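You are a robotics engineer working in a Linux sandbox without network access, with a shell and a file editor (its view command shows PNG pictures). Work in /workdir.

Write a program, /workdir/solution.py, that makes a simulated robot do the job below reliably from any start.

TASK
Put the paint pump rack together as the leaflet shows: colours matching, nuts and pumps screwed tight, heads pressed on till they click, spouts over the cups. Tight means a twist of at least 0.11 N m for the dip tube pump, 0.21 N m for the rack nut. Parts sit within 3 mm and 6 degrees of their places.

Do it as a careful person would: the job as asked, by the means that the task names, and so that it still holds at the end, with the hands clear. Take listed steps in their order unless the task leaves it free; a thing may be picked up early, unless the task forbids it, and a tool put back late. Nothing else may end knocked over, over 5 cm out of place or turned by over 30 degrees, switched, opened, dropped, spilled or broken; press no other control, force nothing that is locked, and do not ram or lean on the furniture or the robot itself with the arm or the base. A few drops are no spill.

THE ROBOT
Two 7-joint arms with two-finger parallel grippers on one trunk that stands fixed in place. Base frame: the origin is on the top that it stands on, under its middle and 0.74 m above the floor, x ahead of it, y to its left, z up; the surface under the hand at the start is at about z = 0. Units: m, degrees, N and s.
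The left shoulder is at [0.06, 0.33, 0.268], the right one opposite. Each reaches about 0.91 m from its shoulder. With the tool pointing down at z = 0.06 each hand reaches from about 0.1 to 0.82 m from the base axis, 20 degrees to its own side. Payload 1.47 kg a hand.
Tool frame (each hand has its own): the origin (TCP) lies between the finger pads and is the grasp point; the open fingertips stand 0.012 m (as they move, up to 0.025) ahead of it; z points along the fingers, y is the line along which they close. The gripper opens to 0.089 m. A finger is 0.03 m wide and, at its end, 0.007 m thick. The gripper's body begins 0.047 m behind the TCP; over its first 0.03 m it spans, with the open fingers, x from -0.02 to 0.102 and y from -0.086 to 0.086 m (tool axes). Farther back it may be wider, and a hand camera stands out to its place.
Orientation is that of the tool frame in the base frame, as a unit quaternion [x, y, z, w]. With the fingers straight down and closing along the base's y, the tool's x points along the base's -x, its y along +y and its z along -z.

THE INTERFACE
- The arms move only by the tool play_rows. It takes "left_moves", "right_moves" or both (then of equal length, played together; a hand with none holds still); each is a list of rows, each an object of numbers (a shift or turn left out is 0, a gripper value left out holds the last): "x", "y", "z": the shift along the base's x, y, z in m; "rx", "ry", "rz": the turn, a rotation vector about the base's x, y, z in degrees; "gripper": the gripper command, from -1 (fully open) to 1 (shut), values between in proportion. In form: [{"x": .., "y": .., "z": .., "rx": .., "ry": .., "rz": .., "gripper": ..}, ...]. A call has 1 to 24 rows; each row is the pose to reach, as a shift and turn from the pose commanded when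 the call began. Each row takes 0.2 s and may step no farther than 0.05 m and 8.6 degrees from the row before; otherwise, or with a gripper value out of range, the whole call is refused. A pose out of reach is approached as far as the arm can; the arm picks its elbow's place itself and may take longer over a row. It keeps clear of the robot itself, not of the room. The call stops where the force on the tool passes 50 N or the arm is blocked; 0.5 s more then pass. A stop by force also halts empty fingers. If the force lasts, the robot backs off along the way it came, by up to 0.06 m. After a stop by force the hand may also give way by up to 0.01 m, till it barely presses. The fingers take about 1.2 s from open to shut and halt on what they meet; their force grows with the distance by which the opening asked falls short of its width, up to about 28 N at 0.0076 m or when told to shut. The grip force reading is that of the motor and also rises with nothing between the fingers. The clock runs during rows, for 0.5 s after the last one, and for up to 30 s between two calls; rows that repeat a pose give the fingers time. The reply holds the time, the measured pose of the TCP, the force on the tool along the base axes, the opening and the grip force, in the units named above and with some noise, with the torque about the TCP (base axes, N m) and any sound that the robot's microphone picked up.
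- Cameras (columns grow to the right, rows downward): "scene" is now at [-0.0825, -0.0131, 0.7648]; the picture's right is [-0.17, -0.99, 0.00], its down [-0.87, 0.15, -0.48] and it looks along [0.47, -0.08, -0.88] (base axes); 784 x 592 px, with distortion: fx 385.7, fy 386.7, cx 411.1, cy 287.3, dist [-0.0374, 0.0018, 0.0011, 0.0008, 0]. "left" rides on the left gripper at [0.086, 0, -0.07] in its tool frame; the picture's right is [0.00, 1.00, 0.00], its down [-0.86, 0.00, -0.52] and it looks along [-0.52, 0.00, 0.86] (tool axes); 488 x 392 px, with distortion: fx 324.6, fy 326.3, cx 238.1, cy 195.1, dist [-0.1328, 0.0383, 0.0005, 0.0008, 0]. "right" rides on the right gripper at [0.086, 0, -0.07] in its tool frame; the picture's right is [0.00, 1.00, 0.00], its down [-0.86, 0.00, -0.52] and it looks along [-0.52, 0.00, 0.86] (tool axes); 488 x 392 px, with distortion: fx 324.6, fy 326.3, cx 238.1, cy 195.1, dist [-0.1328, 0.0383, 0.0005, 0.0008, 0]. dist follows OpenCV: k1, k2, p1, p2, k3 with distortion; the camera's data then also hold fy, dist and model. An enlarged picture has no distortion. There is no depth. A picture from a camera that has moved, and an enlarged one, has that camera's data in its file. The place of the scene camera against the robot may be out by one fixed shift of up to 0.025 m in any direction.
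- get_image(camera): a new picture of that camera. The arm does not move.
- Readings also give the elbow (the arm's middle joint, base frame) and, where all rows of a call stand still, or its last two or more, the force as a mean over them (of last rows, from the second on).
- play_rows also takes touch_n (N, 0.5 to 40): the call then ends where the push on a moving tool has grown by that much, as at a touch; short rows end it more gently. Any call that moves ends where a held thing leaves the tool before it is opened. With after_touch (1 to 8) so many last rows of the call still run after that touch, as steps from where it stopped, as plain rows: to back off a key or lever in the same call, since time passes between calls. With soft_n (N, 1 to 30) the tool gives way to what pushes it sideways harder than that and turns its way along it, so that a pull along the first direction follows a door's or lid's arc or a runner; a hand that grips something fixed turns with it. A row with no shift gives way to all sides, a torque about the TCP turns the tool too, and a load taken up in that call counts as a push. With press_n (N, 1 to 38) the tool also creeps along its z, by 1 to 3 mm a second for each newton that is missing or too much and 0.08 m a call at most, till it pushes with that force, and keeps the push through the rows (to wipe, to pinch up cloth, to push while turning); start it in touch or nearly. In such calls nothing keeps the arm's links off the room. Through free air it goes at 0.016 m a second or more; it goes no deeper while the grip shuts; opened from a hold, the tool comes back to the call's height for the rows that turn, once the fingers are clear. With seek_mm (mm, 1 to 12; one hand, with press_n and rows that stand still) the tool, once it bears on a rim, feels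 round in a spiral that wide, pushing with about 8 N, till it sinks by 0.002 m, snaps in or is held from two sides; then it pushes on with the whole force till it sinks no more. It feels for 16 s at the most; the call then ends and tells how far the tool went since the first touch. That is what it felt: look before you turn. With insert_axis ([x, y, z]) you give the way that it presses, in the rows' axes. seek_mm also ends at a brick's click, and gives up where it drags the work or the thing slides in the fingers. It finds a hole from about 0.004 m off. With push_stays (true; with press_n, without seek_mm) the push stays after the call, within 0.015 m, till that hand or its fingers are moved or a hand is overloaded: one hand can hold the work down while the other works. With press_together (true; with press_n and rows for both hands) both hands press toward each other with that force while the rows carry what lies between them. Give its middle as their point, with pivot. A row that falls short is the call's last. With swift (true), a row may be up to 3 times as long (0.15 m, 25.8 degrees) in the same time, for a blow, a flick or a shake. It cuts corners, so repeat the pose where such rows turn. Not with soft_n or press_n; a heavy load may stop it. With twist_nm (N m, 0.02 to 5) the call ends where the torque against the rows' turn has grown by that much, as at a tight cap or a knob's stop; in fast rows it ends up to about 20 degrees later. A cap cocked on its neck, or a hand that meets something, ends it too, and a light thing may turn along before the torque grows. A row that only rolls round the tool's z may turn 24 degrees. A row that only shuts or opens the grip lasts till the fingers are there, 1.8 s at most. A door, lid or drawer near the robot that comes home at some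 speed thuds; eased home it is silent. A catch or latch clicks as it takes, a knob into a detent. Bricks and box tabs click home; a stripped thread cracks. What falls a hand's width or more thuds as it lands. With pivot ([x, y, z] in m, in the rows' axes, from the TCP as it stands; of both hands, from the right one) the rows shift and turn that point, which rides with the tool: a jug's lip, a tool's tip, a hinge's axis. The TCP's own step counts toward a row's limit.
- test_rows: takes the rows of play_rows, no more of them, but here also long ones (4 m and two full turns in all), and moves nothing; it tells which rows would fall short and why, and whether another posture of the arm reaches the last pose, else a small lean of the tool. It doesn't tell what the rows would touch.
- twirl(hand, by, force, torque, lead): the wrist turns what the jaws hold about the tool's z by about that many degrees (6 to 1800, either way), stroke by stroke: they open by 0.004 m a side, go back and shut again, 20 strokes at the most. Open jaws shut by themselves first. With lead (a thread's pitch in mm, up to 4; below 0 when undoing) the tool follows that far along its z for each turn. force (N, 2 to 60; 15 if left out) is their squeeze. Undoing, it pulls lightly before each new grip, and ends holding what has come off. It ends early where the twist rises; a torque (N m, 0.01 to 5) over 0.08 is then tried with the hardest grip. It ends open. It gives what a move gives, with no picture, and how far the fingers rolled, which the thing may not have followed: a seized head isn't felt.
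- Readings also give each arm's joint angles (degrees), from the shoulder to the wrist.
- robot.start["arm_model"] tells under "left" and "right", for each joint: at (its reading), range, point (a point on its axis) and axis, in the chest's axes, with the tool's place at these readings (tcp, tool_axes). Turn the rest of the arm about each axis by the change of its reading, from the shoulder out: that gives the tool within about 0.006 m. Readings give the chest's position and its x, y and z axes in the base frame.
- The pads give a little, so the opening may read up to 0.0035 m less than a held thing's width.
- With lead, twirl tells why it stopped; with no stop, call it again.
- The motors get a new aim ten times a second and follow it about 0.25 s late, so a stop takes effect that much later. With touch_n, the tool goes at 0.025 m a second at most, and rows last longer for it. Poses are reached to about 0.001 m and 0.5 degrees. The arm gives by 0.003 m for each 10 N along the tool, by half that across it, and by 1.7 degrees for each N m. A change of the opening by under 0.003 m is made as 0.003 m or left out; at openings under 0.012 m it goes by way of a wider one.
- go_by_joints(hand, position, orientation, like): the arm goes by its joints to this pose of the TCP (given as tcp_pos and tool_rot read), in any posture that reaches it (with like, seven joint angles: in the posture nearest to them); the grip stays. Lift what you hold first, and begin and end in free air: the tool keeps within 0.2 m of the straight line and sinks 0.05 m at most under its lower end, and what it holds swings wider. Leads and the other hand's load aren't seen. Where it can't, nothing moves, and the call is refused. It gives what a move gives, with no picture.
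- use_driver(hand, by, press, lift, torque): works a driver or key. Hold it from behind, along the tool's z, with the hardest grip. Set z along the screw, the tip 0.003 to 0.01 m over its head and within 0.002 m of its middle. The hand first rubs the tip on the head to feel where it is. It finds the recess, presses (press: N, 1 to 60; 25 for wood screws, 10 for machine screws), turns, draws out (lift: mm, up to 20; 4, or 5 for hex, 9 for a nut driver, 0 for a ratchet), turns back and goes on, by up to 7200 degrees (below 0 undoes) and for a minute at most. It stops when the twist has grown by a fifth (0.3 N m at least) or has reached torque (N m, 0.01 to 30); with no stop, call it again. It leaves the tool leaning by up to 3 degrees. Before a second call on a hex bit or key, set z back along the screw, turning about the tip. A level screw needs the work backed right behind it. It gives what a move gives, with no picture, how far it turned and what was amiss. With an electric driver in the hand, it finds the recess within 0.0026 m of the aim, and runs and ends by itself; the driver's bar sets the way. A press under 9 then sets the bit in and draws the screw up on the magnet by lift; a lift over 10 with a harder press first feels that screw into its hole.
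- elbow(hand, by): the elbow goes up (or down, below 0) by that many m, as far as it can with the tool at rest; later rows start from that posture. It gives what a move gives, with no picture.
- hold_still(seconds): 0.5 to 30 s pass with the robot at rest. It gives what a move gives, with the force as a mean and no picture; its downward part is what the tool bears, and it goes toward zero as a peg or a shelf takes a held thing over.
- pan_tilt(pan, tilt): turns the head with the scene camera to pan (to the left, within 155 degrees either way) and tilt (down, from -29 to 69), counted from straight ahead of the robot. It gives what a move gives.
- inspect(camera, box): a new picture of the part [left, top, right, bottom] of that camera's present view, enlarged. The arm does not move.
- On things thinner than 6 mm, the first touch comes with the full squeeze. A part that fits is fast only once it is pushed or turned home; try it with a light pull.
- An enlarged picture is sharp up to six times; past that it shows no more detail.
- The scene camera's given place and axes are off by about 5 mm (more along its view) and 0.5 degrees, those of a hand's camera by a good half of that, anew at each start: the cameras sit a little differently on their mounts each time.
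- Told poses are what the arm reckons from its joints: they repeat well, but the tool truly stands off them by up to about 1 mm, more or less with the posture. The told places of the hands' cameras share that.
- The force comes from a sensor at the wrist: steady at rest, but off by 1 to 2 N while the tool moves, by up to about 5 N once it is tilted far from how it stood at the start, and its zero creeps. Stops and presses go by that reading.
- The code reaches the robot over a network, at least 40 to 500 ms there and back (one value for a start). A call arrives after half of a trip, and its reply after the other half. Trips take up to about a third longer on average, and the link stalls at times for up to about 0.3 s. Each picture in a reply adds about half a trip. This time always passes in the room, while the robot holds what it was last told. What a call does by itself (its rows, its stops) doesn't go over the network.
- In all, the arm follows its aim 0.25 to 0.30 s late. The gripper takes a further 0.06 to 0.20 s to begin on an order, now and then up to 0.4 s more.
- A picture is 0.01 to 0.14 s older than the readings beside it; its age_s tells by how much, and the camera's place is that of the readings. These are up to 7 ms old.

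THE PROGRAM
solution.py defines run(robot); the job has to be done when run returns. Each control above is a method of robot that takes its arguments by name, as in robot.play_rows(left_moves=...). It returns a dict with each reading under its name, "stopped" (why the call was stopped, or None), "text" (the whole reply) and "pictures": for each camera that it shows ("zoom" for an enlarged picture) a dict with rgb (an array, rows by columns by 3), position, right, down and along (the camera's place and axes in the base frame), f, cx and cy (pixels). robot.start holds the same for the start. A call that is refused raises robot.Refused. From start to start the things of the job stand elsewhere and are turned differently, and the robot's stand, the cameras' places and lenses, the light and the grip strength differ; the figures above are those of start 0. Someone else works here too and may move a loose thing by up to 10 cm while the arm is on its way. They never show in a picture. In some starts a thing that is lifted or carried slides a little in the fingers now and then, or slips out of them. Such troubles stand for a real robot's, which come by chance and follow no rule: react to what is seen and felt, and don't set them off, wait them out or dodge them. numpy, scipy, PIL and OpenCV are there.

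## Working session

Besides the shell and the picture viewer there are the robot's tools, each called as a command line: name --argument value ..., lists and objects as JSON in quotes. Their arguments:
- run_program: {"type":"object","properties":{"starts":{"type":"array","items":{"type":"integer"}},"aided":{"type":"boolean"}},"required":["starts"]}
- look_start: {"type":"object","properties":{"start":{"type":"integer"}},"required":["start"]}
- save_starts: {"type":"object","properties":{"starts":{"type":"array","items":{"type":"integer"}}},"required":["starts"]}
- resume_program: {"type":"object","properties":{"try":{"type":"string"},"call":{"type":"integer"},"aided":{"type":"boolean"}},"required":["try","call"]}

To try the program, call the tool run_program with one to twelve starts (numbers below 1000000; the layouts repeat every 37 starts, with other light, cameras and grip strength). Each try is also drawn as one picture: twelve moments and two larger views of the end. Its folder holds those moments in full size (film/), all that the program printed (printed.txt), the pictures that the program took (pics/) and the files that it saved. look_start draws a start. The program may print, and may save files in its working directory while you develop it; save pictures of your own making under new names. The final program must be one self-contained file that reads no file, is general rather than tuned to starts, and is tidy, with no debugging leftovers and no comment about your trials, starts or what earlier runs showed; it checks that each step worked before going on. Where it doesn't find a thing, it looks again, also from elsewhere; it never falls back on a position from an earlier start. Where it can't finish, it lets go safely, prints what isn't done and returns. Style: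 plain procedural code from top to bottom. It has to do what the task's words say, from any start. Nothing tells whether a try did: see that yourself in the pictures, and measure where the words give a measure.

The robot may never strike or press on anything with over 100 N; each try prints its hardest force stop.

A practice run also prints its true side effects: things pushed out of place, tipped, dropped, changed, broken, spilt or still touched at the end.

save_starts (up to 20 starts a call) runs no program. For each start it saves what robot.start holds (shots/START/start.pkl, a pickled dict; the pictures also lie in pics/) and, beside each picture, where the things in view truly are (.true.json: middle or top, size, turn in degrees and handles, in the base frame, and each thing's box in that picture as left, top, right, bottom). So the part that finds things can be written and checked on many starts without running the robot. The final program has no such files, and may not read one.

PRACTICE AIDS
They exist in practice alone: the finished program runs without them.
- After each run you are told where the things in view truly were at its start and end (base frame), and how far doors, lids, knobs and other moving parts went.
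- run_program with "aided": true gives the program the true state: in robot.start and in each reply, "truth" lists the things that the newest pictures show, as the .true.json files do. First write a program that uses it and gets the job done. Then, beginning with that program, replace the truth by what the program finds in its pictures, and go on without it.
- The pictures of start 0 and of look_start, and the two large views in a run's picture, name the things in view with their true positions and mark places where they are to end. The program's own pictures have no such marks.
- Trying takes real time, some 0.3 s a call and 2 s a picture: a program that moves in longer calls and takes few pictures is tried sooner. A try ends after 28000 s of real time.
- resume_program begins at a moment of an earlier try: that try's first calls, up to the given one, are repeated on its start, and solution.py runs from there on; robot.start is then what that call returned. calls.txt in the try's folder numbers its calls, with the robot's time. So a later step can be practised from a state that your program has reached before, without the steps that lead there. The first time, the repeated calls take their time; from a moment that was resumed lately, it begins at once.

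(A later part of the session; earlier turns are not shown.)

View /workdir/w/m.png

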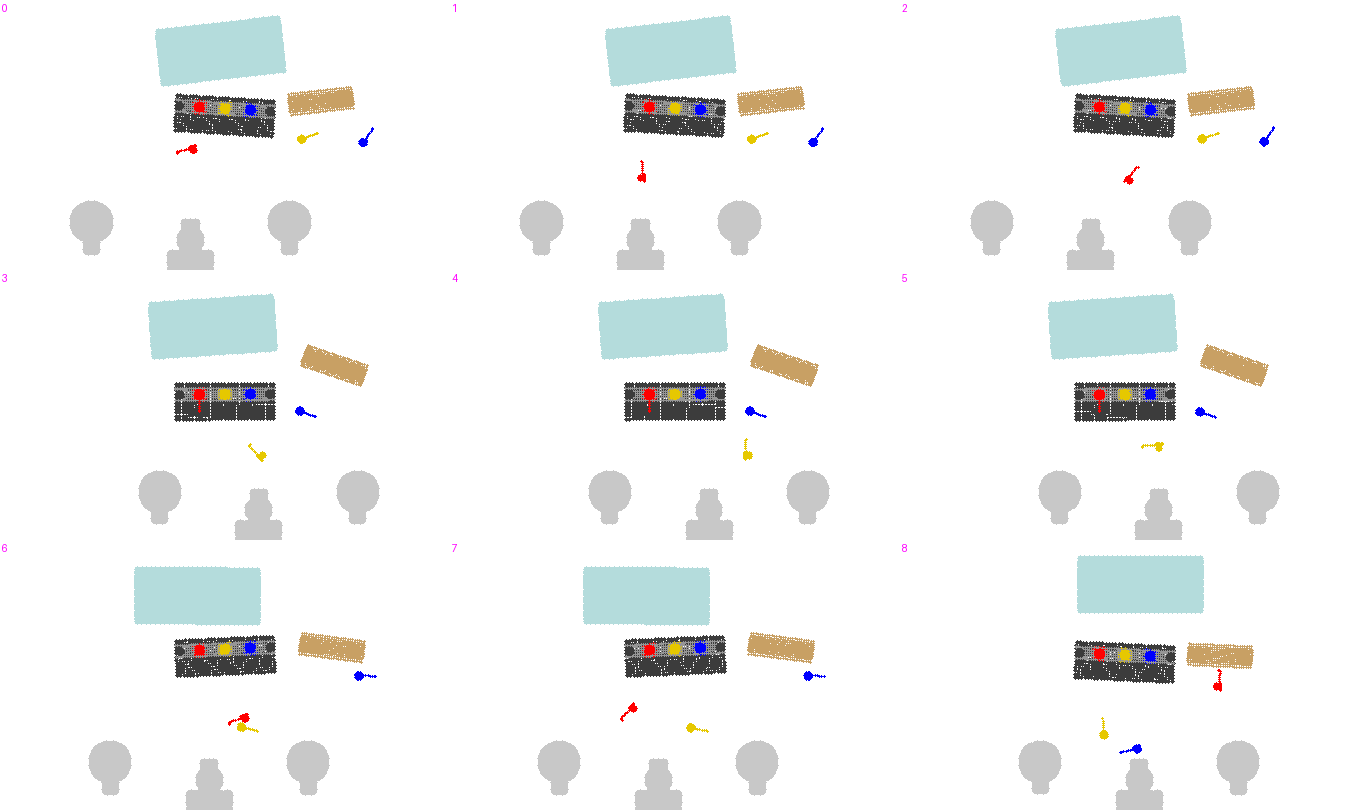

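```bash
cd /workdir; wc -l src/*.py; cat src/10_head.py src/20_shapes.py
```

```text
   114 src/10_head.py
   130 src/20_shapes.py
   150 src/25_looks.py
   198 src/30_arm.py
   143 src/40_motion.py
   118 src/50_camera.py
   287 src/60_see.py
   187 src/70_find.py
   156 src/75_watch.py
   243 src/80_plan.py
   166 src/85_handle.py
   354 src/90_job.py
  2246 total
"""Puts the paint pump rack together: bottles, neck plate, nuts, pumps, cups, heads.

Poses are 4 x 4 matrices in the base frame, lengths are in metres and angles in degrees.
Every thing is found by laying its outline over pictures, and every move is checked against
a model of the things, the room and the robot before it is made.
"""
import contextlib
import functools
import itertools

import cv2
import numpy as np
from scipy.spatial.transform import Rotation

X, Y, Z = np.eye(3)
HANDS = ("left", "right")
OTHER = {"left": "right", "right": "left"}
MIRROR = {"left": -1, "right": 1}
COLOURS = ("red", "yellow", "blue")
FULL_OPEN = 0.0888
PARKED = np.array([90.0, -12, 0, 28, 0, 0, 0])
RANDOM = np.random.default_rng(0)

ROBOT = {}   # the link to the robot, its last reading, arm models and camera corrections
THINGS = {}  # name -> kind, colour and pose of every thing that has been found
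HELD = {}    # hand -> name of the thing that it holds, and that thing's pose in the tool frame


class Trouble(Exception):
    """A step did not go as planned."""


# ---------------------------------------------------------------- geometry

def dot(a, b):
    return np.einsum("...i,...i", a, b)


def length(v):
    return np.sqrt(dot(v, v))


def unit(v):
    return v / np.maximum(length(v), 1e-12)[..., None]


def shift(x=0.0, y=0.0, z=0.0):
    x, y, z = np.broadcast_arrays(x, y, z)
    pose = np.tile(np.eye(4), x.shape + (1, 1))
    pose[..., :3, 3] = np.stack([x, y, z], -1)
    return pose


def turn(axis, degrees):
    angle = np.radians(np.asarray(degrees, float))[..., None, None]
    k = np.cross(np.eye(3), axis)
    pose = np.tile(np.eye(4), angle.shape[:-2] + (1, 1))
    pose[..., :3, :3] += np.sin(angle) * k + (1 - np.cos(angle)) * (k @ k)
    return pose


def place_of(pose):
    return pose[..., :3, 3]


def moved(pose, by):
    by = np.asarray(by, float)
    return shift(by[..., 0], by[..., 1], by[..., 2]) @ pose


def rotated(pose, vectors):
    return vectors @ np.swapaxes(pose[..., :3, :3], -1, -2)


def carried(pose, points):
    return rotated(pose, points) + pose[..., None, :3, 3]


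def twisted(pose, by, rotation_vector):
    """The pose shifted, and turned about its own origin; both are given in base axes."""
    result = moved(pose, by)
    result[:3, :3] = Rotation.from_rotvec(rotation_vector).as_matrix() @ pose[:3, :3]
    return result


def difference(target, pose):
    """The shift, and the turn as a rotation vector in degrees, that lead to the target."""
    spin = Rotation.from_matrix(target[:3, :3] @ pose[:3, :3].T).as_rotvec(degrees=True)
    return place_of(target) - place_of(pose), spin


def distance(a, b):
    return length(place_of(a) - place_of(b))


def alike(a, b, reach, degrees):
    """Whether the poses are within that distance and angle of each other."""
    trace = (a[..., :3, :3] * b[..., :3, :3]).sum((-1, -2))
    return (distance(a, b) < reach) & (trace > 1 + 2 * np.cos(np.radians(degrees)))


def angle_between(a, b):
    return np.degrees(np.arccos(np.clip(dot(unit(a), unit(b)), -1, 1)))


def heading(vector):
    return np.degrees(np.arctan2(vector[..., 1], vector[..., 0]))


def combinations(*values):
    """All combinations of the values, as one flat array for each argument."""
    return [grid.ravel() for grid in np.meshgrid(*values, indexing="ij")]


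# ---------------------------------------------------------------- shapes
# A solid is a pose, half sizes and the radius by which its edges along z are rounded.

def block(x, y, z, rounding=0.0):
    low, high = np.sort([x, y, z]).T
    return shift(*(low + high) / 2), (high - low) / 2, rounding


def rod(radius, z, x=0.0, y=0.0):
    return block((x - radius, x + radius), (y - radius, y + radius), z, radius)


def placed(pose, solids):
    return [(pose @ at, half, rounding) for at, half, rounding in solids]


def both(half):
    return -half, half


# The rack's origin lies on the table under its middle pocket, with the cup rings toward -x.
POCKET_Y = {"red": 0.085, "yellow": 0.0, "blue": -0.085}
POST_Y = (0.15, -0.15)
RING_X = -0.058
BASE_TOP, POCKET_TOP, RING_TOP = 0.017, 0.0378, 0.0253
POST_TOP, PLATE_TOP, STUD_TOP = 0.114, 0.122, 0.131
BOTTLE_HEIGHT = 0.122
NECK_TOP = BASE_TOP + BOTTLE_HEIGHT
TUBE_LENGTH, COLLAR_TOP, STEM_TOP = 0.091, 0.0215, 0.0485
STAND_TOP, STAND_HOLES = 0.107, (-0.065, 0, 0.065)
LEAFLET_LEAN = 30.0

# For each kind: its height on the finished rack, the height at which it comes to rest before
# it is screwed or pressed home, the height at which it may first touch, and its play sideways.
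FITS = {"bottle": (BASE_TOP, BASE_TOP, POCKET_TOP, 0.0018),
        "plate": (POST_TOP, POST_TOP, NECK_TOP, 0.0012),
        "nut": (PLATE_TOP, STUD_TOP, STUD_TOP, 0.0013),
        "pump": (0.124, 0.1315, NECK_TOP + TUBE_LENGTH, 0.0009),
        "cup": (BASE_TOP, BASE_TOP, RING_TOP, 0.0015),
        "head": (0.160, 0.171, 0.1725, 0.0014)}

# Things stand on their origin. A pump's origin is the middle of its collar's lower rim,
# a head's spout points along x, and the leaflet's origin is the middle of its lower edge.
SOLIDS = {
    "rack": [block((-0.090, 0.042), both(0.17), (0, BASE_TOP))]
    + [block(both(0.031), (y - 0.031, y + 0.031), (0, POCKET_TOP)) for y in POCKET_Y.values()]
    + [rod(0.021, (0, RING_TOP), RING_X, y) for y in POCKET_Y.values()]
    + [rod(0.008, (0, POST_TOP), 0, y) for y in POST_Y]
    + [rod(0.004, (POST_TOP, STUD_TOP), 0, y) for y in POST_Y],
    "bottle": [block(both(0.026), both(0.026), (0, 0.094), 0.005),
               rod(0.0135, (0.094, BOTTLE_HEIGHT))],
    "plate": [solid for side in (1, -1) for solid in (
        block((0.015 * side, 0.0235 * side), both(0.168), (0, 0.008)),
        block(both(0.015), (0.015 * side, 0.07 * side), (0, 0.008)),
        block(both(0.015), (0.1 * side, 0.143 * side), (0, 0.008)))],
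    "nut": [rod(0.009, (0, 0.006)), rod(0.0155, (0.006, 0.020))],
    "pump": [rod(0.019, (0, COLLAR_TOP)), rod(0.008, (-0.028, 0.028)),
             rod(0.0045, (0.028, STEM_TOP)), rod(0.003, (-TUBE_LENGTH, -0.028))],
    "cup": [rod(0.0175, (0, 0.02)), rod(0.020, (0.02, 0.04))],
    "head": [rod(0.013, (0, 0.02)), rod(0.015, (0.02, 0.027)), rod(0.005, (0.008, 0.02), 0.056)]
    + placed(shift(z=0.019) @ turn(Y, 90), [rod(0.004, (0.012, 0.057))]),
    "stand": [block(both(0.041), both(0.11), (0, 0.012)),
              block(both(0.025), both(0.11), (0.098, STAND_TOP)),
              block(both(0.025), both(0.11), (0.045, 0.052)),
              block(both(0.025), (0.1, 0.11), (0, STAND_TOP)),
              block(both(0.025), (-0.11, -0.1), (0, STAND_TOP))],
    "leaflet": placed(turn(Y, LEAFLET_LEAN), [block((-0.004, 0.06), both(0.212), (0, 0.303))]),
}
MAST = [rod(0.048, (0, 0.09)), block((-0.11, 0.075), both(0.036), (0.085, 0.125))] + placed(
    shift(z=0.11) @ turn(Y, -15.5), [rod(0.024, (0, 0.62))]) + [
    block((-0.2, -0.03), both(0.08), (0.68, 0.85))]
TABLE = [block(both(2.0), both(2.0), (-0.5, 0))]


def balls_in(solid, radius):
    """Balls (x, y, z, radius) that line a solid from within."""
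    at, half, rounding = solid
    radius = min(radius, half.min())
    inner = half - radius
    counts = np.ceil(2 * inner / max(1.3 * radius, 0.0075) - 1e-6).astype(int) + 1
    points = np.stack(combinations(*map(np.linspace, -inner, inner, counts)), -1)
    points = points[(np.abs(points) >= inner - 1e-9).any(1)]
    if rounding > radius:
        core = np.clip(points[:, :2], rounding - half[:2], half[:2] - rounding)
        out = points[:, :2] - core
        points[:, :2] = core + unit(out) * np.minimum(length(out), rounding - radius)[:, None]
    return np.c_[carried(at, points), np.full(len(points), radius)]


def ball_row(start, end, radius, count):
    points = np.moveaxis(np.linspace(start, end, count), 0, -2)
    return np.concatenate([points, np.full(points.shape[:-1] + (1,), radius)], -1)


def balls_at(pose, balls):
    points = carried(pose, balls[:, :3])
    return np.concatenate([points, np.broadcast_to(balls[:, 3:], points.shape[:-1] + (1,))], -1)


@functools.cache
def thing_balls(kind):
    return np.concatenate([balls_in(solid, 0.012) for solid in SOLIDS[kind]])


def fingertip(opening):
    """How far the fingertips stand ahead of the TCP; they swing on links."""
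    return np.sqrt(0.055 ** 2 - (opening / 2 - 0.0089) ** 2) - 0.030


@functools.lru_cache(16)
def hand_balls(opening):
    """The gripper and its camera, in the tool frame."""
    y, tip = opening / 2, fingertip(opening)
    knuckle = (0, y + 0.044, tip - 0.067)
    finger = np.concatenate([
        balls_in(block(both(0.015), (y, y + 0.007), (tip - 0.037, tip)), 0.0005),
        balls_in(block(both(0.009), (y + 0.007, y + 0.014), (tip - 0.040, tip - 0.009)), 0.003),
        balls_in(block(both(0.016), (y + 0.001, y + 0.018), (tip - 0.050, tip - 0.034)), 0.008),
        ball_row((0, y + 0.014, tip - 0.042), knuckle, 0.008, 5),
        ball_row(knuckle, (0, 0.045, -0.078), 0.008, 4)])
    return np.concatenate([
        finger, finger * (1, -1, 1, 1),
        balls_in(block((-0.024, 0.031), both(0.053), (-0.085, -0.046)), 0.014),
        balls_in(block(both(0.038), both(0.05), (-0.165, -0.075)), 0.028),
        balls_in(block((-0.058, -0.028), both(0.017), (-0.122, -0.078)), 0.011),
        balls_in(block((0.072, 0.108), both(0.017), (-0.098, -0.061)), 0.012),
        ball_row((0.04, 0, -0.117), (0.072, 0, -0.094), 0.008, 4),
        [(0, 0.042, -0.16, 0.012)]])
```

```bash
cd /workdir; cat src/60_see.py
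```

```text
# ---------------------------------------------------------------- seeing

# What gives a thing away from above: a circle's height, radius and colour, and where it lies.
SIGNS = {"rack": (POCKET_TOP, 0.03, "yellow", [0]), "bottle": (BOTTLE_HEIGHT, 0.012, None, [0]),
         "plate": (0.008, 0.015, None, [*POCKET_Y.values()]), "nut": (0.019, 0.0148, "dark", [0]),
         "cup": (0.04, 0.0193, None, [0]), "head": (0.025, 0.0147, "own", [0]),
         "pump": (0.021, 0.016, "own", [0]), "stand": (STAND_TOP, 0.009, "wood", STAND_HOLES)}
# A part's heart is the height, on its axis, of the point that shows its colour from most sides.
HEARTS = {"bottle": 0.05, "plate": 0.004, "nut": 0.012, "pump": 0.01, "cup": 0.02, "head": 0.015}
SYMMETRY = {"bottle": 90, "plate": 180, "stand": 180, "nut": 0, "cup": 0}


def looks(thing):
    """A thing's outline and colours; the outline of the rack includes the parts on it."""
    rows, patches = looks_of(thing["kind"], thing["colour"])
    parts = [part for part in THINGS.values() if "seat" in part and thing["kind"] == "rack"]
    for part in parts:
        more = looks_of(part["kind"], part["colour"])[0].copy()
        more[:, :15] = rotated(part["seat"], more[:, :15].reshape(-1, 3)).reshape(-1, 15)
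        more[:, :3] += place_of(part["seat"])
        others = [solid for other in parts if other is not part
                  for solid in placed(other["seat"], SOLIDS[other["kind"]])]
        bare = solids_gap(np.c_[more[:, :3], np.zeros(len(more))][:, None], others) > -0.002
        rows = np.r_[rows, more[bare]]
    return rows, [] if len(parts) > 3 else patches


def sample(image, pixels):
    flat = pixels.reshape(-1, 2).astype(np.float32)
    table = np.resize(flat, (len(flat) // 1000 + 1, 1000, 2))
    values = cv2.remap(image, table, None, cv2.INTER_LINEAR, borderMode=cv2.BORDER_REPLICATE)
    return values.reshape(-1, *image.shape[2:])[:len(flat)].reshape(
        pixels.shape[:-1] + image.shape[2:])


def ramp(values, low, high):
    return np.clip((values - low) / (high - low), 0, 1)


def colour_share(rgb, tint):
    """How well colours, given as parts of the table's brightness, agree with a tint."""
    r, g, b = np.moveaxis(rgb + 0.05, -1, 0)
    if tint == "red":
        return ramp(r / np.maximum(g, b), 1.35, 1.8)
    if tint == "blue":
        return ramp(b / np.maximum(r, g), 1.15, 1.5)
    if tint == "yellow":
        return ramp(g / b, 1.5, 2.0) * ramp(r / g, 1.45, 1.3)
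    if tint == "wood":
        return ramp(r / b, 1.15, 1.3) * ramp(r / g, 1.5, 1.35)
    return ramp((r + g + b) / 3, *((1.0, 1.25) if tint == "light" else (0.85, 0.6)))


def edge_field(image, blur):
    """Where edges run: their normals with the angle doubled, so that both signs count alike."""
    image = np.log(cv2.GaussianBlur(image, (0, 0), 0.7) + 0.25)
    dx, dy = (cv2.Sobel(image, -1, i, 1 - i, scale=1 / 8) for i in (1, 0))
    xx, yy, xy = (cv2.transform(a * b, np.ones((1, 3))) for a, b in ((dx, dx), (dy, dy), (dx, dy)))
    field = np.dstack([xx - yy, 2 * xy]) / (xx + yy + 0.001)[..., None]
    return cv2.GaussianBlur(field, (0, 0), blur) * np.float32(np.hypot(1, blur / 1.8))


def cover(view, without=()):
    """Notes, for each pixel, the distance beyond which the robot or a known thing hides all."""
    balls = [view["robot"]] + [balls_at(pose_in(view, name), thing_balls(thing["kind"]))
                               for name, thing in THINGS.items() if name not in without]
    balls = np.concatenate(balls)
    local = (balls[:, :3] - place_of(view["pose"])) @ view["pose"][:3, :3]
    depths = length(local)
    ahead = np.flatnonzero((local[:, 2] > 0.45 * depths) & (depths > balls[:, 3] + 0.03))
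    balls, depths, along = balls[ahead], depths[ahead], local[ahead, 2]
    pixels = np.round(project(view, balls[:, :3]) / 2).astype(int)
    sizes = (np.maximum(balls[:, 3], 0.0045) * view["f"] / along / 2).astype(int)
    hides = np.full(np.array(view["image"].shape[:2]) // 2 + 1, np.inf, np.float32)
    depths = depths + balls[:, 3] + 0.006
    for i in np.argsort(-depths):
        cv2.circle(hides, pixels[i].tolist(), int(sizes[i]), float(depths[i]), -1)
    view["hides"] = hides


def in_sight(view, points, pixels):
    limit = np.array(view["image"].shape[1::-1]) - 3
    inside = ((pixels > 2) & (pixels < limit)).all(-1)
    column, row = np.moveaxis((np.clip(pixels, 0, limit) / 2 + 0.5).astype(int), -1, 0)
    ray = points - place_of(view["pose"])
    far = length(ray)
    return inside & (far < view["hides"][row, column]) & (ray @ view["pose"][:3, 2] > 0.5 * far)


def agreement(thing, poses, views, slack):
    """How well the pictures bear out each pose of the thing, from 0 to 1, and how many
    pictures' worth of it they show. Edges may be off by the slack."""
    rows, patches = looks(thing)
    stride = 3 if slack > 0.001 else 1
    whole = min(len(rows), 200) / stride
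    rows = rows[::stride]
    edges, colours = np.zeros((2, 2, len(poses)))
    for view in views:
        eye = place_of(view["pose"])
        ray = place_of(poses) - eye
        corner = np.degrees(np.arctan(np.hypot(*view["image"].shape[:2]) / 2 / view["f"]))
        margin = np.degrees(length(rows[:, :3]).max() / length(ray))
        near = np.flatnonzero(angle_between(ray, view["pose"][:3, 2]) < corner + margin)
        if not len(near):
            continue
        local = np.einsum("nij,ni->nj", poses[near, :3, :3], -ray[near])
        points, normals, shows = outline(rows, local)
        points, normals = carried(poses[near], points), rotated(poses[near], normals)
        pixels = project(view, points)
        shows &= in_sight(view, points, pixels)
        if not shows.any():
            continue
        u, v = unit(project(view, points[shows] + 0.001 * np.cross(
            normals[shows], unit(points[shows] - eye))) - pixels[shows]).T
        blur = np.hypot(0.5, slack * view["f"] / np.median(length(ray[near])))
        field = sample(edge_field(view["image"], blur), pixels[shows])
        values = np.zeros(shows.shape)
        values[shows] = np.clip(field[:, 0] * (v * v - u * u) - field[:, 1] * 2 * u * v, -1, 1)
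        edges[:, near] += values.sum(1), shows.sum(1)
        for tint, points, normal in patches:
            shows = dot(unit(local[:, None] - points), normal) > 0.2 * normal.any() - 1e-6
            points = carried(poses[near], points)
            pixels = project(view, points)
            shows &= in_sight(view, points - 0.012 * unit(points - eye), pixels)
            values = colour_share(sample(view["image"], pixels), tint)
            colours[:, near] += (values * shows).sum(1), shows.sum(1)
    scores = edges[0] / (edges[1] + 0.1 * whole)
    if patches:
        scores *= 0.2 + 0.8 * ramp(colours[0] / (colours[1] + 0.5), 0, 0.8)
    return scores, edges[1] / (0.6 * whole)


def evidence(thing, poses, views, slack):
    """The pictures' agreement with each pose, counting for less where they show little of it."""
    scores, seen = np.concatenate([agreement(thing, part, views, slack)
                                   for part in np.array_split(poses, len(poses) // 4000 + 1)], 1)
    return scores * seen / (seen + 0.3)


def spots_of(thing, views, area, count):
    """The likeliest places of a thing's sign within the area, from the pictures laid flat."""
    height, radius, tint, _ = SIGNS[thing["kind"]]
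    tint = thing["colour"] if tint == "own" else tint
    cell = 0.0015
    xs, ys = (np.arange(low, high, 4 * cell) for low, high in area)
    points = np.stack(combinations(xs, ys, height), -1).reshape(len(xs), len(ys), 3)
    size = (4 * len(ys), 4 * len(xs))
    sums = np.zeros((*size[::-1], 4), np.float32)
    for view in views:
        pixels = project(view, points)
        shows = cv2.resize(np.float32(in_sight(view, points, pixels)), size)
        if shows.any():
            dense = cell * view["f"] / (place_of(view["pose"])[2] - height)
            image = cv2.GaussianBlur(view["image"], (0, 0), 0.3 * max(dense, 1))
            flat = cv2.remap(image, cv2.resize(np.float32(pixels), size), None, cv2.INTER_LINEAR)
            share = colour_share(flat, tint) if tint else 0 * shows
            sums += np.dstack([edge_field(flat, 0.7), share, shows > 0]) * shows[..., None]
    means = sums[..., :3] / (sums[..., 3:] + 0.3)
    down, across = np.mgrid[-28:29, -28:29] * cell
    out, doubled = np.hypot(down, across), 2 * np.arctan2(down, across)
    band = np.exp(-((out - radius) / cell) ** 2)
    disc, surround = out < max(radius, 0.014), np.abs(out - 0.034) < 0.006
    kernels = (band * np.cos(doubled) / band.sum(), band * np.sin(doubled) / band.sum(),
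               disc / disc.sum() - (tint == "dark") * surround / surround.sum())
    scores = sum(cv2.filter2D(means[..., i], -1, kernels[i]) for i in range(3))
    peaks = np.argwhere((scores == cv2.dilate(scores, np.ones((11, 11)))) & (scores > 0.08))
    peaks = peaks[np.argsort(-scores[tuple(peaks.T)])[:count]]
    return np.c_[(peaks - 1.5) * cell + (xs[0], ys[0]), np.zeros(len(peaks))]


def stances(kind):
    """The poses that a thing may have on the table about the place of its sign."""
    if kind == "pump":
        x, y, yaw, tilt = combinations(*[(-0.004, 0, 0.004)] * 2, range(0, 360, 6), (82, 90))
        return shift(x, y, SIGNS[kind][0]) @ turn(Z, yaw) @ turn(Y, tilt) @ shift(z=-HEARTS[kind])
    step = {"rack": 3, "plate": 1.5, "stand": 3}.get(kind, 6)
    yaw, y = combinations(np.arange(0, SYMMETRY.get(kind, 360) + 0.1, step), SIGNS[kind][3])
    return turn(Z, yaw) @ shift(y=y)


def find_edges(view, points, normals, tints, reach):
    """How far along its normal each point's edge lies, how strong it is, and a pixel's size."""
    pixel = np.median(length(points - place_of(view["pose"]))) / view["f"]
    count = int(2 * reach / pixel) + 5
    steps = np.arange(-count, count + 1) * pixel / 2
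    profiles = sample(view["image"],
                      project(view, points[:, None] + steps[:, None] * normals[:, None]))
    change = (profiles[:, :-3] - profiles[:, 3:]) / (profiles.mean(1, keepdims=True) + 0.25)
    strength = np.where(tints.any(1)[:, None], dot(change, tints[:, None]),
                        length(change))
    steps = (steps[:-3] + steps[3:]) / 2
    nearness = np.exp(-0.5 * (steps / max(reach, pixel)) ** 2)
    best = (strength * nearness)[:, 1:-1].argmax(1) + 1
    before, peak, after = (strength[np.arange(len(points)), best + i] for i in (-1, 0, 1))
    between = np.clip((before - after) / np.minimum(2 * (before + after) - 4 * peak, -1e-6), -1, 1)
    return steps[best] + between * pixel / 2, peak, pixel


def fit(thing, pose, views, doubt, reach=0.004, frame=None, calibrate=False):
    """Lays the thing's outline on the pictures' edges. The doubt gives the pose's spread, as
    three shifts and three turns in the frame, by default the thing's place with base axes.
    Returns the pose and the spread that is left in its place. May also correct the cameras."""
    rows, _ = looks(thing)
    frame = shift(*place_of(pose)) if frame is None else frame
    cameras = list(ROBOT["mounts"]) if calibrate else []
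    spreads = np.concatenate(
        [doubt[:3], np.radians(doubt[3:])]
        + [[0.02 if camera == "scene" else 0.004] * 3 + [0.006] * 3 for camera in cameras]
        + [[0.002 if view["camera"] == "scene" else 0.0006] * 3 for view in views]) + 1e-7
    total = np.zeros(len(spreads))
    first = 6 + 6 * len(cameras)
    for reach in np.geomspace(reach, 0.0006, 7):
        matrix, pull = np.diag(spreads ** -2.0), -total / spreads ** 2
        for i, view in enumerate(views):
            own = slice(first + 3 * i, first + 3 * i + 3)
            lens = dict(view, pose=moved(view["pose"], total[own]))
            eye = place_of(lens["pose"])
            points, normals, shows = outline(rows, (eye - place_of(pose)) @ pose[:3, :3])
            points, normals = carried(pose, points), rotated(pose, normals)
            shows &= in_sight(lens, points, project(lens, points))
            if shows.sum() < 6:
                continue
            points, normals = points[shows], normals[shows]
            offsets, strength, pixel = find_edges(lens, points, normals, rows[shows, 15:18], reach)
            slopes = np.zeros((len(points), len(spreads)))
            slopes[:, :3] = normals @ frame[:3, :3]
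            slopes[:, 3:6] = np.cross(points - place_of(frame), normals) @ frame[:3, :3]
            slopes[:, own] = -normals
            if calibrate:
                j = 6 + 6 * cameras.index(view["camera"])
                slopes[:, j:j + 3] = -normals @ lens["pose"][:3, :3]
                slopes[:, j + 3:j + 6] = -np.cross(points - eye, normals) @ lens["pose"][:3, :3]
            noise = np.hypot(0.4 * pixel, 0.0003)
            weights = ramp(strength, 0.03, 0.12) / noise ** 2
            weights /= (1 + (offsets / max(reach / 2, 1.5 * noise)) ** 2) ** 2
            matrix += slopes.T @ (slopes * weights[:, None])
            pull += slopes.T @ (weights * offsets)
        step = np.linalg.solve(matrix, pull)
        total += step
        pose = frame @ twisted(np.eye(4), step[:3], step[3:6]) @ np.linalg.inv(frame) @ pose
        for camera, (by, spin) in zip(cameras, step[6:first].reshape(-1, 2, 3)):
            remount(camera, ROBOT["mounts"][camera] @ twisted(np.eye(4), by, spin), views)
    return pose, np.sqrt(np.linalg.eigvalsh(np.linalg.inv(matrix)[:3, :3])[-1])


def remount(camera, correction, views):
    ROBOT["mounts"][camera] = correction
    for view in views:
        if view["camera"] == camera:
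            view["pose"] = view["told"] @ correction


def stands(pose):
    """Whether a thing is upright on the table."""
    return abs(pose[2, 3]) < 0.0005 and pose[2, 2] > 0.9999


def fit_resting(thing, pose, views, reach=0.004):
    """Fits a thing that is at rest; one that stands on the table stays upright."""
    if stands(pose):
        return fit(thing, pose, views, (0.01, 0.01, 0, 0, 0, 8), reach)[0]
    heart = shift(*place_of(pose @ shift(z=HEARTS[thing["kind"]])))
    return fit(thing, pose, views, (0.01, 0.01, 0.004, 8, 8, 8), reach, heart)[0]


def plain_candidates(thing, views, area):
    """Poses at which the thing may rest on the table within the area, in its usual stance."""
    kind = thing["kind"]
    if kind == "leaflet":
        x, y, yaw = combinations(np.arange(0.06, 0.3, 0.01), np.arange(-0.2, 0.2, 0.01),
                                 range(-12, 13, 3))
        groups = [moved(shift(x, y) @ turn(Z, yaw), place_of(THINGS["rack"]["pose"]))]
        slack = 0.005
    elif kind == "rack" and any("seat" in part for part in THINGS.values()):
        x, y = combinations(*[np.arange(-0.12, 0.121, 0.008)] * 2)
        groups = [moved(thing["pose"] @ turn(Z, yaw), np.c_[x, y, 0 * x])
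                  for yaw in range(-28, 29, 4)]
        slack = 0.004
    else:
        count = 6 if kind in ("pump", "head", "rack") else 16
        groups = [moved(stances(kind), spot) for spot in spots_of(thing, views, area, count)]
        slack = 0.002
    if not groups:
        return []
    scores = agreement(thing, np.concatenate(groups), views, slack)[0].reshape(len(groups), -1)
    return [fit_resting(thing, groups[i][scores[i].argmax()], views, 2.5 * slack)
            for i in np.argsort(-scores.max(1))[:5]]
```

```bash
cd /workdir; cat src/70_find.py src/75_watch.py
```

```text
# ---------------------------------------------------------------- finding things

SURE = 0.3  # the least agreement at which a thing counts as seen
WANTED = {**{name: (name, None) for name in ("rack", "leaflet", "stand")},
          **{f"{colour} bottle": ("bottle", colour) for colour in COLOURS},
          "plate": ("plate", None),
          **{f"{colour} head": ("head", colour) for colour in COLOURS},
          **{f"{colour} pump": ("pump", colour) for colour in COLOURS},
          **{f"nut {i}": ("nut", None) for i in (1, 2)},
          **{f"cup {i}": ("cup", None) for i in (1, 2, 3)}}


def new_thing(name):
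    return dict(zip(("kind", "colour"), WANTED[name]))


def around(point, reach):
    return [(middle - reach, middle + reach) for middle in point[:2]]


def table_area():
    y = place_of(THINGS["rack"]["pose"])[1]
    return (-0.03, 0.75), (y - 0.7, y + 0.7)


def seats_of(name):
    """The free places at which the part may come to rest on the rack."""
    kind, colour = WANTED[name]
    ys = {"plate": [0], "nut": POST_Y, "cup": [*POCKET_Y.values()]}.get(kind) or [POCKET_Y[colour]]
    taken = [part["seat"][1, 3] for other, part in THINGS.items()
             if part["kind"] == kind and "seat" in part and other != name]
    ys = [y for y in ys if all(abs(y - other) > 0.02 for other in taken)]
    return (THINGS["rack"]["pose"] @ shift(RING_X * (kind == "cup"), ys, FITS[kind][1])
            @ turn(Z, 180))


def berths(name):
    """The places at which a loose part may stick in something: its seats, or holes of the stand."""
    if WANTED[name][0] == "pump" and "stand" in THINGS:
        return np.r_[seats_of(name), THINGS["stand"]["pose"] @ shift(0, STAND_HOLES, STAND_TOP)]
    return seats_of(name)


def sticks(name, poses):
    near = distance(poses[..., None, :, :], berths(name)).min(-1) < 0.014
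    return near & (poses[..., 2, 2] > 0.8)


def may_rest(name, poses, tolerance):
    """Whether the part would lie on something without cutting into it, or stick in a berth."""
    balls = thing_balls(WANTED[name][0])
    balls = balls[np.linspace(0, len(balls) - 1, 20).astype(int)]
    gaps, lower = (solids_gap(balls_at(moved(poses, -depth * Z), balls),
                              thing_solids((name,)) + robot_solids(0) + TABLE) for depth in (0, 0.02))
    return (gaps > -tolerance) & (lower < np.minimum(gaps, 0) - 0.001) | sticks(name, poses)


def likely_hearts(name, views, area, count):
    """Random points just off a surface, most of them where all pictures show the part's colour."""
    kind, colour = WANTED[name]
    tint = {"nut": "dark", "cup": "light"}.get(kind, colour)
    points = np.stack(combinations(*(np.arange(*span, 0.007) for span in (*area, (0.004, 0.19)))), -1)
    gaps = solids_gap(np.c_[points, np.zeros(len(points))][:, None], thing_solids((name,)) + TABLE)
    points = points[(gaps > min(0.4 * HEARTS[kind], 0.012)) & (gaps < 0.035)]
    sums, counts = np.zeros((2, len(points)))
    for view in views:
        pixels = project(view, points)
        shows = in_sight(view, points, pixels)
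        edges = cv2.GaussianBlur(length(edge_field(view["image"], 1)), (0, 0), 10)
        signs = ramp(edges, 0, 0.15) * (colour_share(view["image"], tint) if tint else 1)
        sums += shows * sample(np.float32(cv2.blur(signs, (7, 7))), pixels)
        counts += shows
    weights = (sums / (counts + 0.7)) ** 5 + 1e-12
    return points[RANDOM.choice(len(points), count, p=weights / weights.sum())]


def shaken(poses, metres, degrees):
    """The poses, each shifted and turned at random by anything up to about that much."""
    by, spin = RANDOM.normal(size=(2, len(poses), 3)) / 20 ** RANDOM.random((2, len(poses), 3))
    steps = shift(*(metres * by).T)
    steps[:, :3, :3] = Rotation.from_rotvec(degrees * spin, degrees=True).as_matrix()
    return poses @ steps


def backdrop_of(view):
    """The view with all loose parts blanked out."""
    cover(view, [name for name, thing in THINGS.items() if thing["kind"] in HEARTS])
    bare = view["hides"]
    cover(view)
    parts = cv2.dilate(np.uint8(view["hides"] < bare), np.ones((7, 7)))
    return dict(view, hides=np.where(parts, 0, bare))


def merits(name, poses, views, slack):
    """The evidence for each pose; for a part that has been handled, less what showed there before."""
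    thing = THINGS.get(name) or new_thing(name)
    scores = evidence(thing, poses, views, slack)
    if name in ROBOT["handled"]:
        best = np.argsort(-scores)[:3000]
        scores[best] -= 0.6 * np.maximum(evidence(thing, poses[best], ROBOT["backdrop"], slack), 0)
    return scores


def fallen_candidates(name, views, area):
    """Poses at which a part may lie anyhow: random guesses, of which the best are bred on."""
    kind, count = WANTED[name][0], 50000
    heart, body = shift(z=HEARTS[kind]), shift(z=-HEARTS[kind])
    yaws, rolls, reach = 360 * RANDOM.random(count), 90 * RANDOM.integers(4, size=count), 0.012
    if kind == "plate":
        yaws, rolls, reach = heading(THINGS["rack"]["pose"][:3, 0]), 0, np.array([0.012, 0.1, 0.012])
    poses = (shift(*likely_hearts(name, views, area, count).T) @ turn(Z, yaws)
             @ turn(Y, RANDOM.choice((0, 90, 90, 90, 180), count)) @ turn(Z, rolls))
    poses = np.r_[shaken(poses, 0.006, 50), shaken(np.repeat(berths(name), 1000, 0) @ heart, 0.02, 50)]
    for slack, keep in ((0.004, 300), (0.003, 150), (0.002, 80), (0.002, 40), (0.0015, 8)):
        inside = np.abs(place_of(poses)[:, :2] - np.mean(area, 1)) < np.ptp(area, axis=1) / 2
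        poses = poses[inside.all(1) & may_rest(name, poses @ body, 0.004 + slack)]
        if not len(poses):
            return []
        poses = poses[np.argsort(-merits(name, poses @ body, views, slack))]
        cells = np.c_[place_of(poses) / 0.012, 2 * poses[:, :3, 2]].round()
        best = poses[np.sort(np.unique(cells, axis=0, return_index=True)[1])[:keep]]
        poses = np.r_[best, shaken(np.repeat(best, 6000 // keep, 0), reach, 60)]
    return [fit_resting(new_thing(name), pose, views, 0.003) for pose in best @ body]


def note(name, pose):
    """Notes a thing's pose; what has been put on the rack goes along with it."""
    if name == "plate" and pose[2, 2] < 0:
        pose = pose @ shift(z=0.008) @ turn(Y, 180)
    THINGS.setdefault(name, new_thing(name))["pose"] = pose
    if name == "rack":
        for thing in THINGS.values():
            if "seat" in thing:
                thing["pose"] = pose @ thing["seat"]


def best_match(name, views, area, fallen=False):
    """The evidence for the thing's likeliest pose within the area, and that pose."""
    thing = THINGS.get(name) or new_thing(name)
    for view in views:
        cover(view, (name,))
    poses = plain_candidates(thing, views, area)
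    if thing["kind"] in HEARTS:
        if fallen or thing["kind"] == "pump":
            poses += fallen_candidates(name, views, area)
        poses = [pose for pose in poses if may_rest(name, pose, 0.006)]
    if not poses:
        return 0, None
    scores = merits(name, np.array(poses), views, 0.0006) * [1 + 0.1 * stands(p) for p in poses]
    return scores.max(), poses[scores.argmax()]


def search(name, views, area, fallen=False, least=SURE):
    """Notes where the pictures show the thing within the area, and tells whether they do."""
    score, pose = best_match(name, views, area, fallen)
    if score > least:
        note(name, pose)
    return score > least


def align_cameras(views):
    """Corrects the cameras' places till all of them agree on the rack."""
    rack = THINGS["rack"]
    for reach in (0.008, 0.003):
        for view in views:
            cover(view)
        rack["pose"], _ = fit(rack, rack["pose"], views, (0.01, 0.01, 0, 0, 0, 3), reach,
                              calibrate=True)


def calibrate(views):
    """Finds the rack with the hands' cameras, and by it where the head's camera truly is."""
    rough = THINGS["rack"]["pose"]
    close = [view for view in views if view["camera"] in HANDS]
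    if not search("rack", close, around(place_of(rough), 0.07)):
        raise Trouble("the hands' cameras do not see the rack")
    error = place_of(THINGS["rack"]["pose"]) - place_of(rough)
    remount("scene", shift(*error @ ROBOT["lenses"]["scene"]["told"][:3, :3]), views)
    align_cameras(views)


def search_table(views):
    """Looks for all that is still missing, and tells what has not been found."""
    for name in WANTED:
        if name not in THINGS:
            search(name, views, table_area())
    return [name for name in WANTED if name not in THINGS]
# ---------------------------------------------------------------- keeping track

def bearing(azimuth, tilt):
    return (turn(Z, azimuth) @ turn(Y, tilt))[:3, 2]


def view_of(point, direction, reach, hands=HANDS):
    """A list with a hand's picture of the point, or an empty one if no camera gets there."""
    try:
        return [picture(aim_camera(np.array(point), direction, reach, list(HELD) or hands))]
    except Trouble:
        return []


def find_rack():
    pan, tilt = ROBOT["reading"]["head pan, tilt"]
    for left, down in ((0, 0), (20, 0), (-20, 0), (0, -15)):
        if left or down:
            command("pan_tilt", pan=pan + left, tilt=tilt + down)
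        view = ROBOT["lenses"]["scene"] = picture("scene")
        if search("rack", [view], ((0.1, 0.7), both(0.55))):
            return place_of(THINGS["rack"]["pose"])
    raise Trouble("the rack is nowhere to be seen")


def survey():
    """Looks over the whole table, a second time from other places if something is missing."""
    for hand in HANDS:
        park(hand)
    rack = find_rack()
    views = [close_up("scene", rack + 0.04 * Z, 0.45)]
    views += [close_up("scene", np.array([0.33, rack[1] + y, 0.03]), 0.65) for y in both(0.38)]
    for hand in HANDS:
        side = -MIRROR[hand]
        for azimuth, tilt in ((180, 40), (90 * side, 35), (30 * side, 10)):
            views += view_of(rack + 0.03 * Z, bearing(azimuth, tilt), 0.33, [hand])
        for x, y in ((0.52, 0.14), (0.32, 0.14), (0.12, 0.14), (0.15, 0.45), (0.35, 0.45),
                     (0.55, 0.45)):
            views += view_of((x, rack[1] + side * y, 0), Z, 0.43, [hand])
    calibrate(views)
    if search_table(views):
        search_table(views + second_views(0.4))
    ROBOT["surveyed"] = True
    align_cameras(views + [view for hand in HANDS for view in rolled_views(hand)])
    ROBOT["backdrop"] = [backdrop_of(view) for view in views]


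def rolled_views(hand):
    """Close pictures of the rack, taken from one place with the wrist rolled all round."""
    rolls = np.copysign(1, joints_of(hand)[6]) * np.array([135, 45, -45, -135])
    for height in (0.09, 0.13, 0.17, 0.21):
        tool = THINGS["rack"]["pose"] @ shift(-0.02, 0, height) @ turn(Y, 180)
        tools, solids = tool @ turn(Z, np.arange(0, 360, 20)), obstacles(hand)
        joints, costs = postures(hand, tools[:, None], solids)
        if costs.min() < np.inf and solids_gap(balls_at(tools, tool_balls(hand)), solids).min() > 0.01:
            views = []
            for roll in rolls:
                bring(hand, np.r_[joints[costs.argmin(), 0, :6], roll])
                views.append(picture(hand))
            return views
    return []


def second_views(reach):
    middle = place_of(THINGS["rack"]["pose"])[1]
    return [view for y in (0.55, 0.3, 0.02, -0.3, -0.55) for x in (0.15, 0.35, 0.55)
            for view in view_of((x, middle + y, 0), bearing(60 * np.sign(-y), 15), reach)]


def recheck(name, views):
    """Fits a resting thing anew, or seeks it close by. Tells whether the pictures show it;
    the answer is None where too little of its place is in sight."""
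    thing = THINGS[name]
    for view in views:
        cover(view, (name,))
    poses = [fit_resting(thing, thing["pose"], views, 0.003)]
    if name == "rack":
        poses.append(fit(thing, thing["pose"], views, (0.0015, 0.0015, 0, 0, 0, 0.4), 0.002)[0])
    scores, seen = agreement(thing, np.array(poses), views, 0.0006)
    best = -1 if scores[-1] > scores[0] - 0.05 else 0
    pose, score, seen = poses[best], scores[best], seen[best]
    if seen < 0.35:
        return None
    if score > SURE:
        note(name, pose)
        return True
    return search(name, views, around(place_of(pose), 0.12), True, 1.5 * SURE)


def views_round(point, reach, directions):
    return [view for azimuth, tilt in directions
            for view in view_of(point, bearing(azimuth, tilt), reach)]


def closer_look(name, views, area):
    """Looks closely at the best match for a thing; returns the evidence then, and its pose."""
    score, pose = best_match(name, views, area, True)
    if score < 0.7 * SURE:
        return score, pose
    heart = place_of(pose @ shift(z=HEARTS.get(WANTED[name][0], 0.03)))
    large = name in ("rack", "plate")
    close = views_round(heart, 0.34 if large else 0.24, ((60, 30), (180, 30), (300, 30)))
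    views += close
    return best_match(name, close, around(heart, 0.1 if large else 0.04), True)


def places_to_look(last):
    """More and more pictures, each lot with its area: round the place where a thing last was,
    all over the table, and into the nooks of the rack and the stand."""
    if last:
        place = place_of(last["pose"]) * (1, 1, 0) + 0.02 * Z
        yield views_round(place, 0.36, ((0, 0), (0, 35), (120, 35), (240, 35))), around(place, 0.22)
    yield second_views(0.38), table_area()
    for host in {"rack", "stand"} & set(THINGS):
        place = place_of(THINGS[host]["pose"]) + 0.02 * Z
        yield views_round(place, 0.33, [(a, 55) for a in range(0, 360, 45)]), around(place, 0.25)


def find(name):
    """Looks for a thing till it is seen well, and returns the pictures taken on the way."""
    views, best = [], (0, None)
    for more, area in places_to_look(THINGS[name] if name == "rack" else THINGS.pop(name, None)):
        views += more
        best = max(best, closer_look(name, views, area), key=lambda match: match[0])
        if best[0] > 1.5 * SURE:
            break
    if best[0] < SURE:
        raise Trouble(f"the {name} is nowhere to be seen")
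    note(name, best[1])
    return views


def looks_at(hand, point, width):
    return [close_up(hand, point, width), close_up("scene", point, width)]


def measure_hold(hand, views):
    """Finds how the thing lies in the fingers, where it may have slid or swung."""
    name, hold = HELD[hand]
    thing, tool = THINGS[name], tool_of(hand)
    for view in views:
        cover(view, (name,))
    pads = tool @ shift(z=0.012)
    swivel = 4 if thing["kind"] == "head" else 0.5
    aside = 0.05 if thing["kind"] == "nut" else 1  # a nut is too small to show how far off it is
    kept, _ = fit(thing, tool @ hold, views, (0.001, 0.0005, 0.001, 0.4, 0.6, swivel), 0.002, pads)
    steps = np.linspace(-0.015, 0.015, 11)
    x, z, pitch = combinations(aside * steps, steps, range(-30, 31, 5))
    poses = pads @ shift(x, 0, z) @ turn(Y, pitch) @ np.linalg.inv(pads) @ tool @ hold
    scores = agreement(thing, poses, views, 0.002)[0] - 5 * np.hypot(x, z) - np.abs(pitch) / 600
    slid, _ = fit(thing, poses[scores.argmax()], views,
                  (0.002 * aside, 0.0007, 0.002, 0.7, 6, swivel), 0.003, pads)
    scores, _ = agreement(thing, np.array([kept, slid]), views, 0.0006)
    has_slid = scores[1] > max(scores[0] + 0.07, 0.85 * SURE)
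    HELD[hand] = name, np.linalg.inv(tool) @ (slid if has_slid else kept)
    return scores.max()
```

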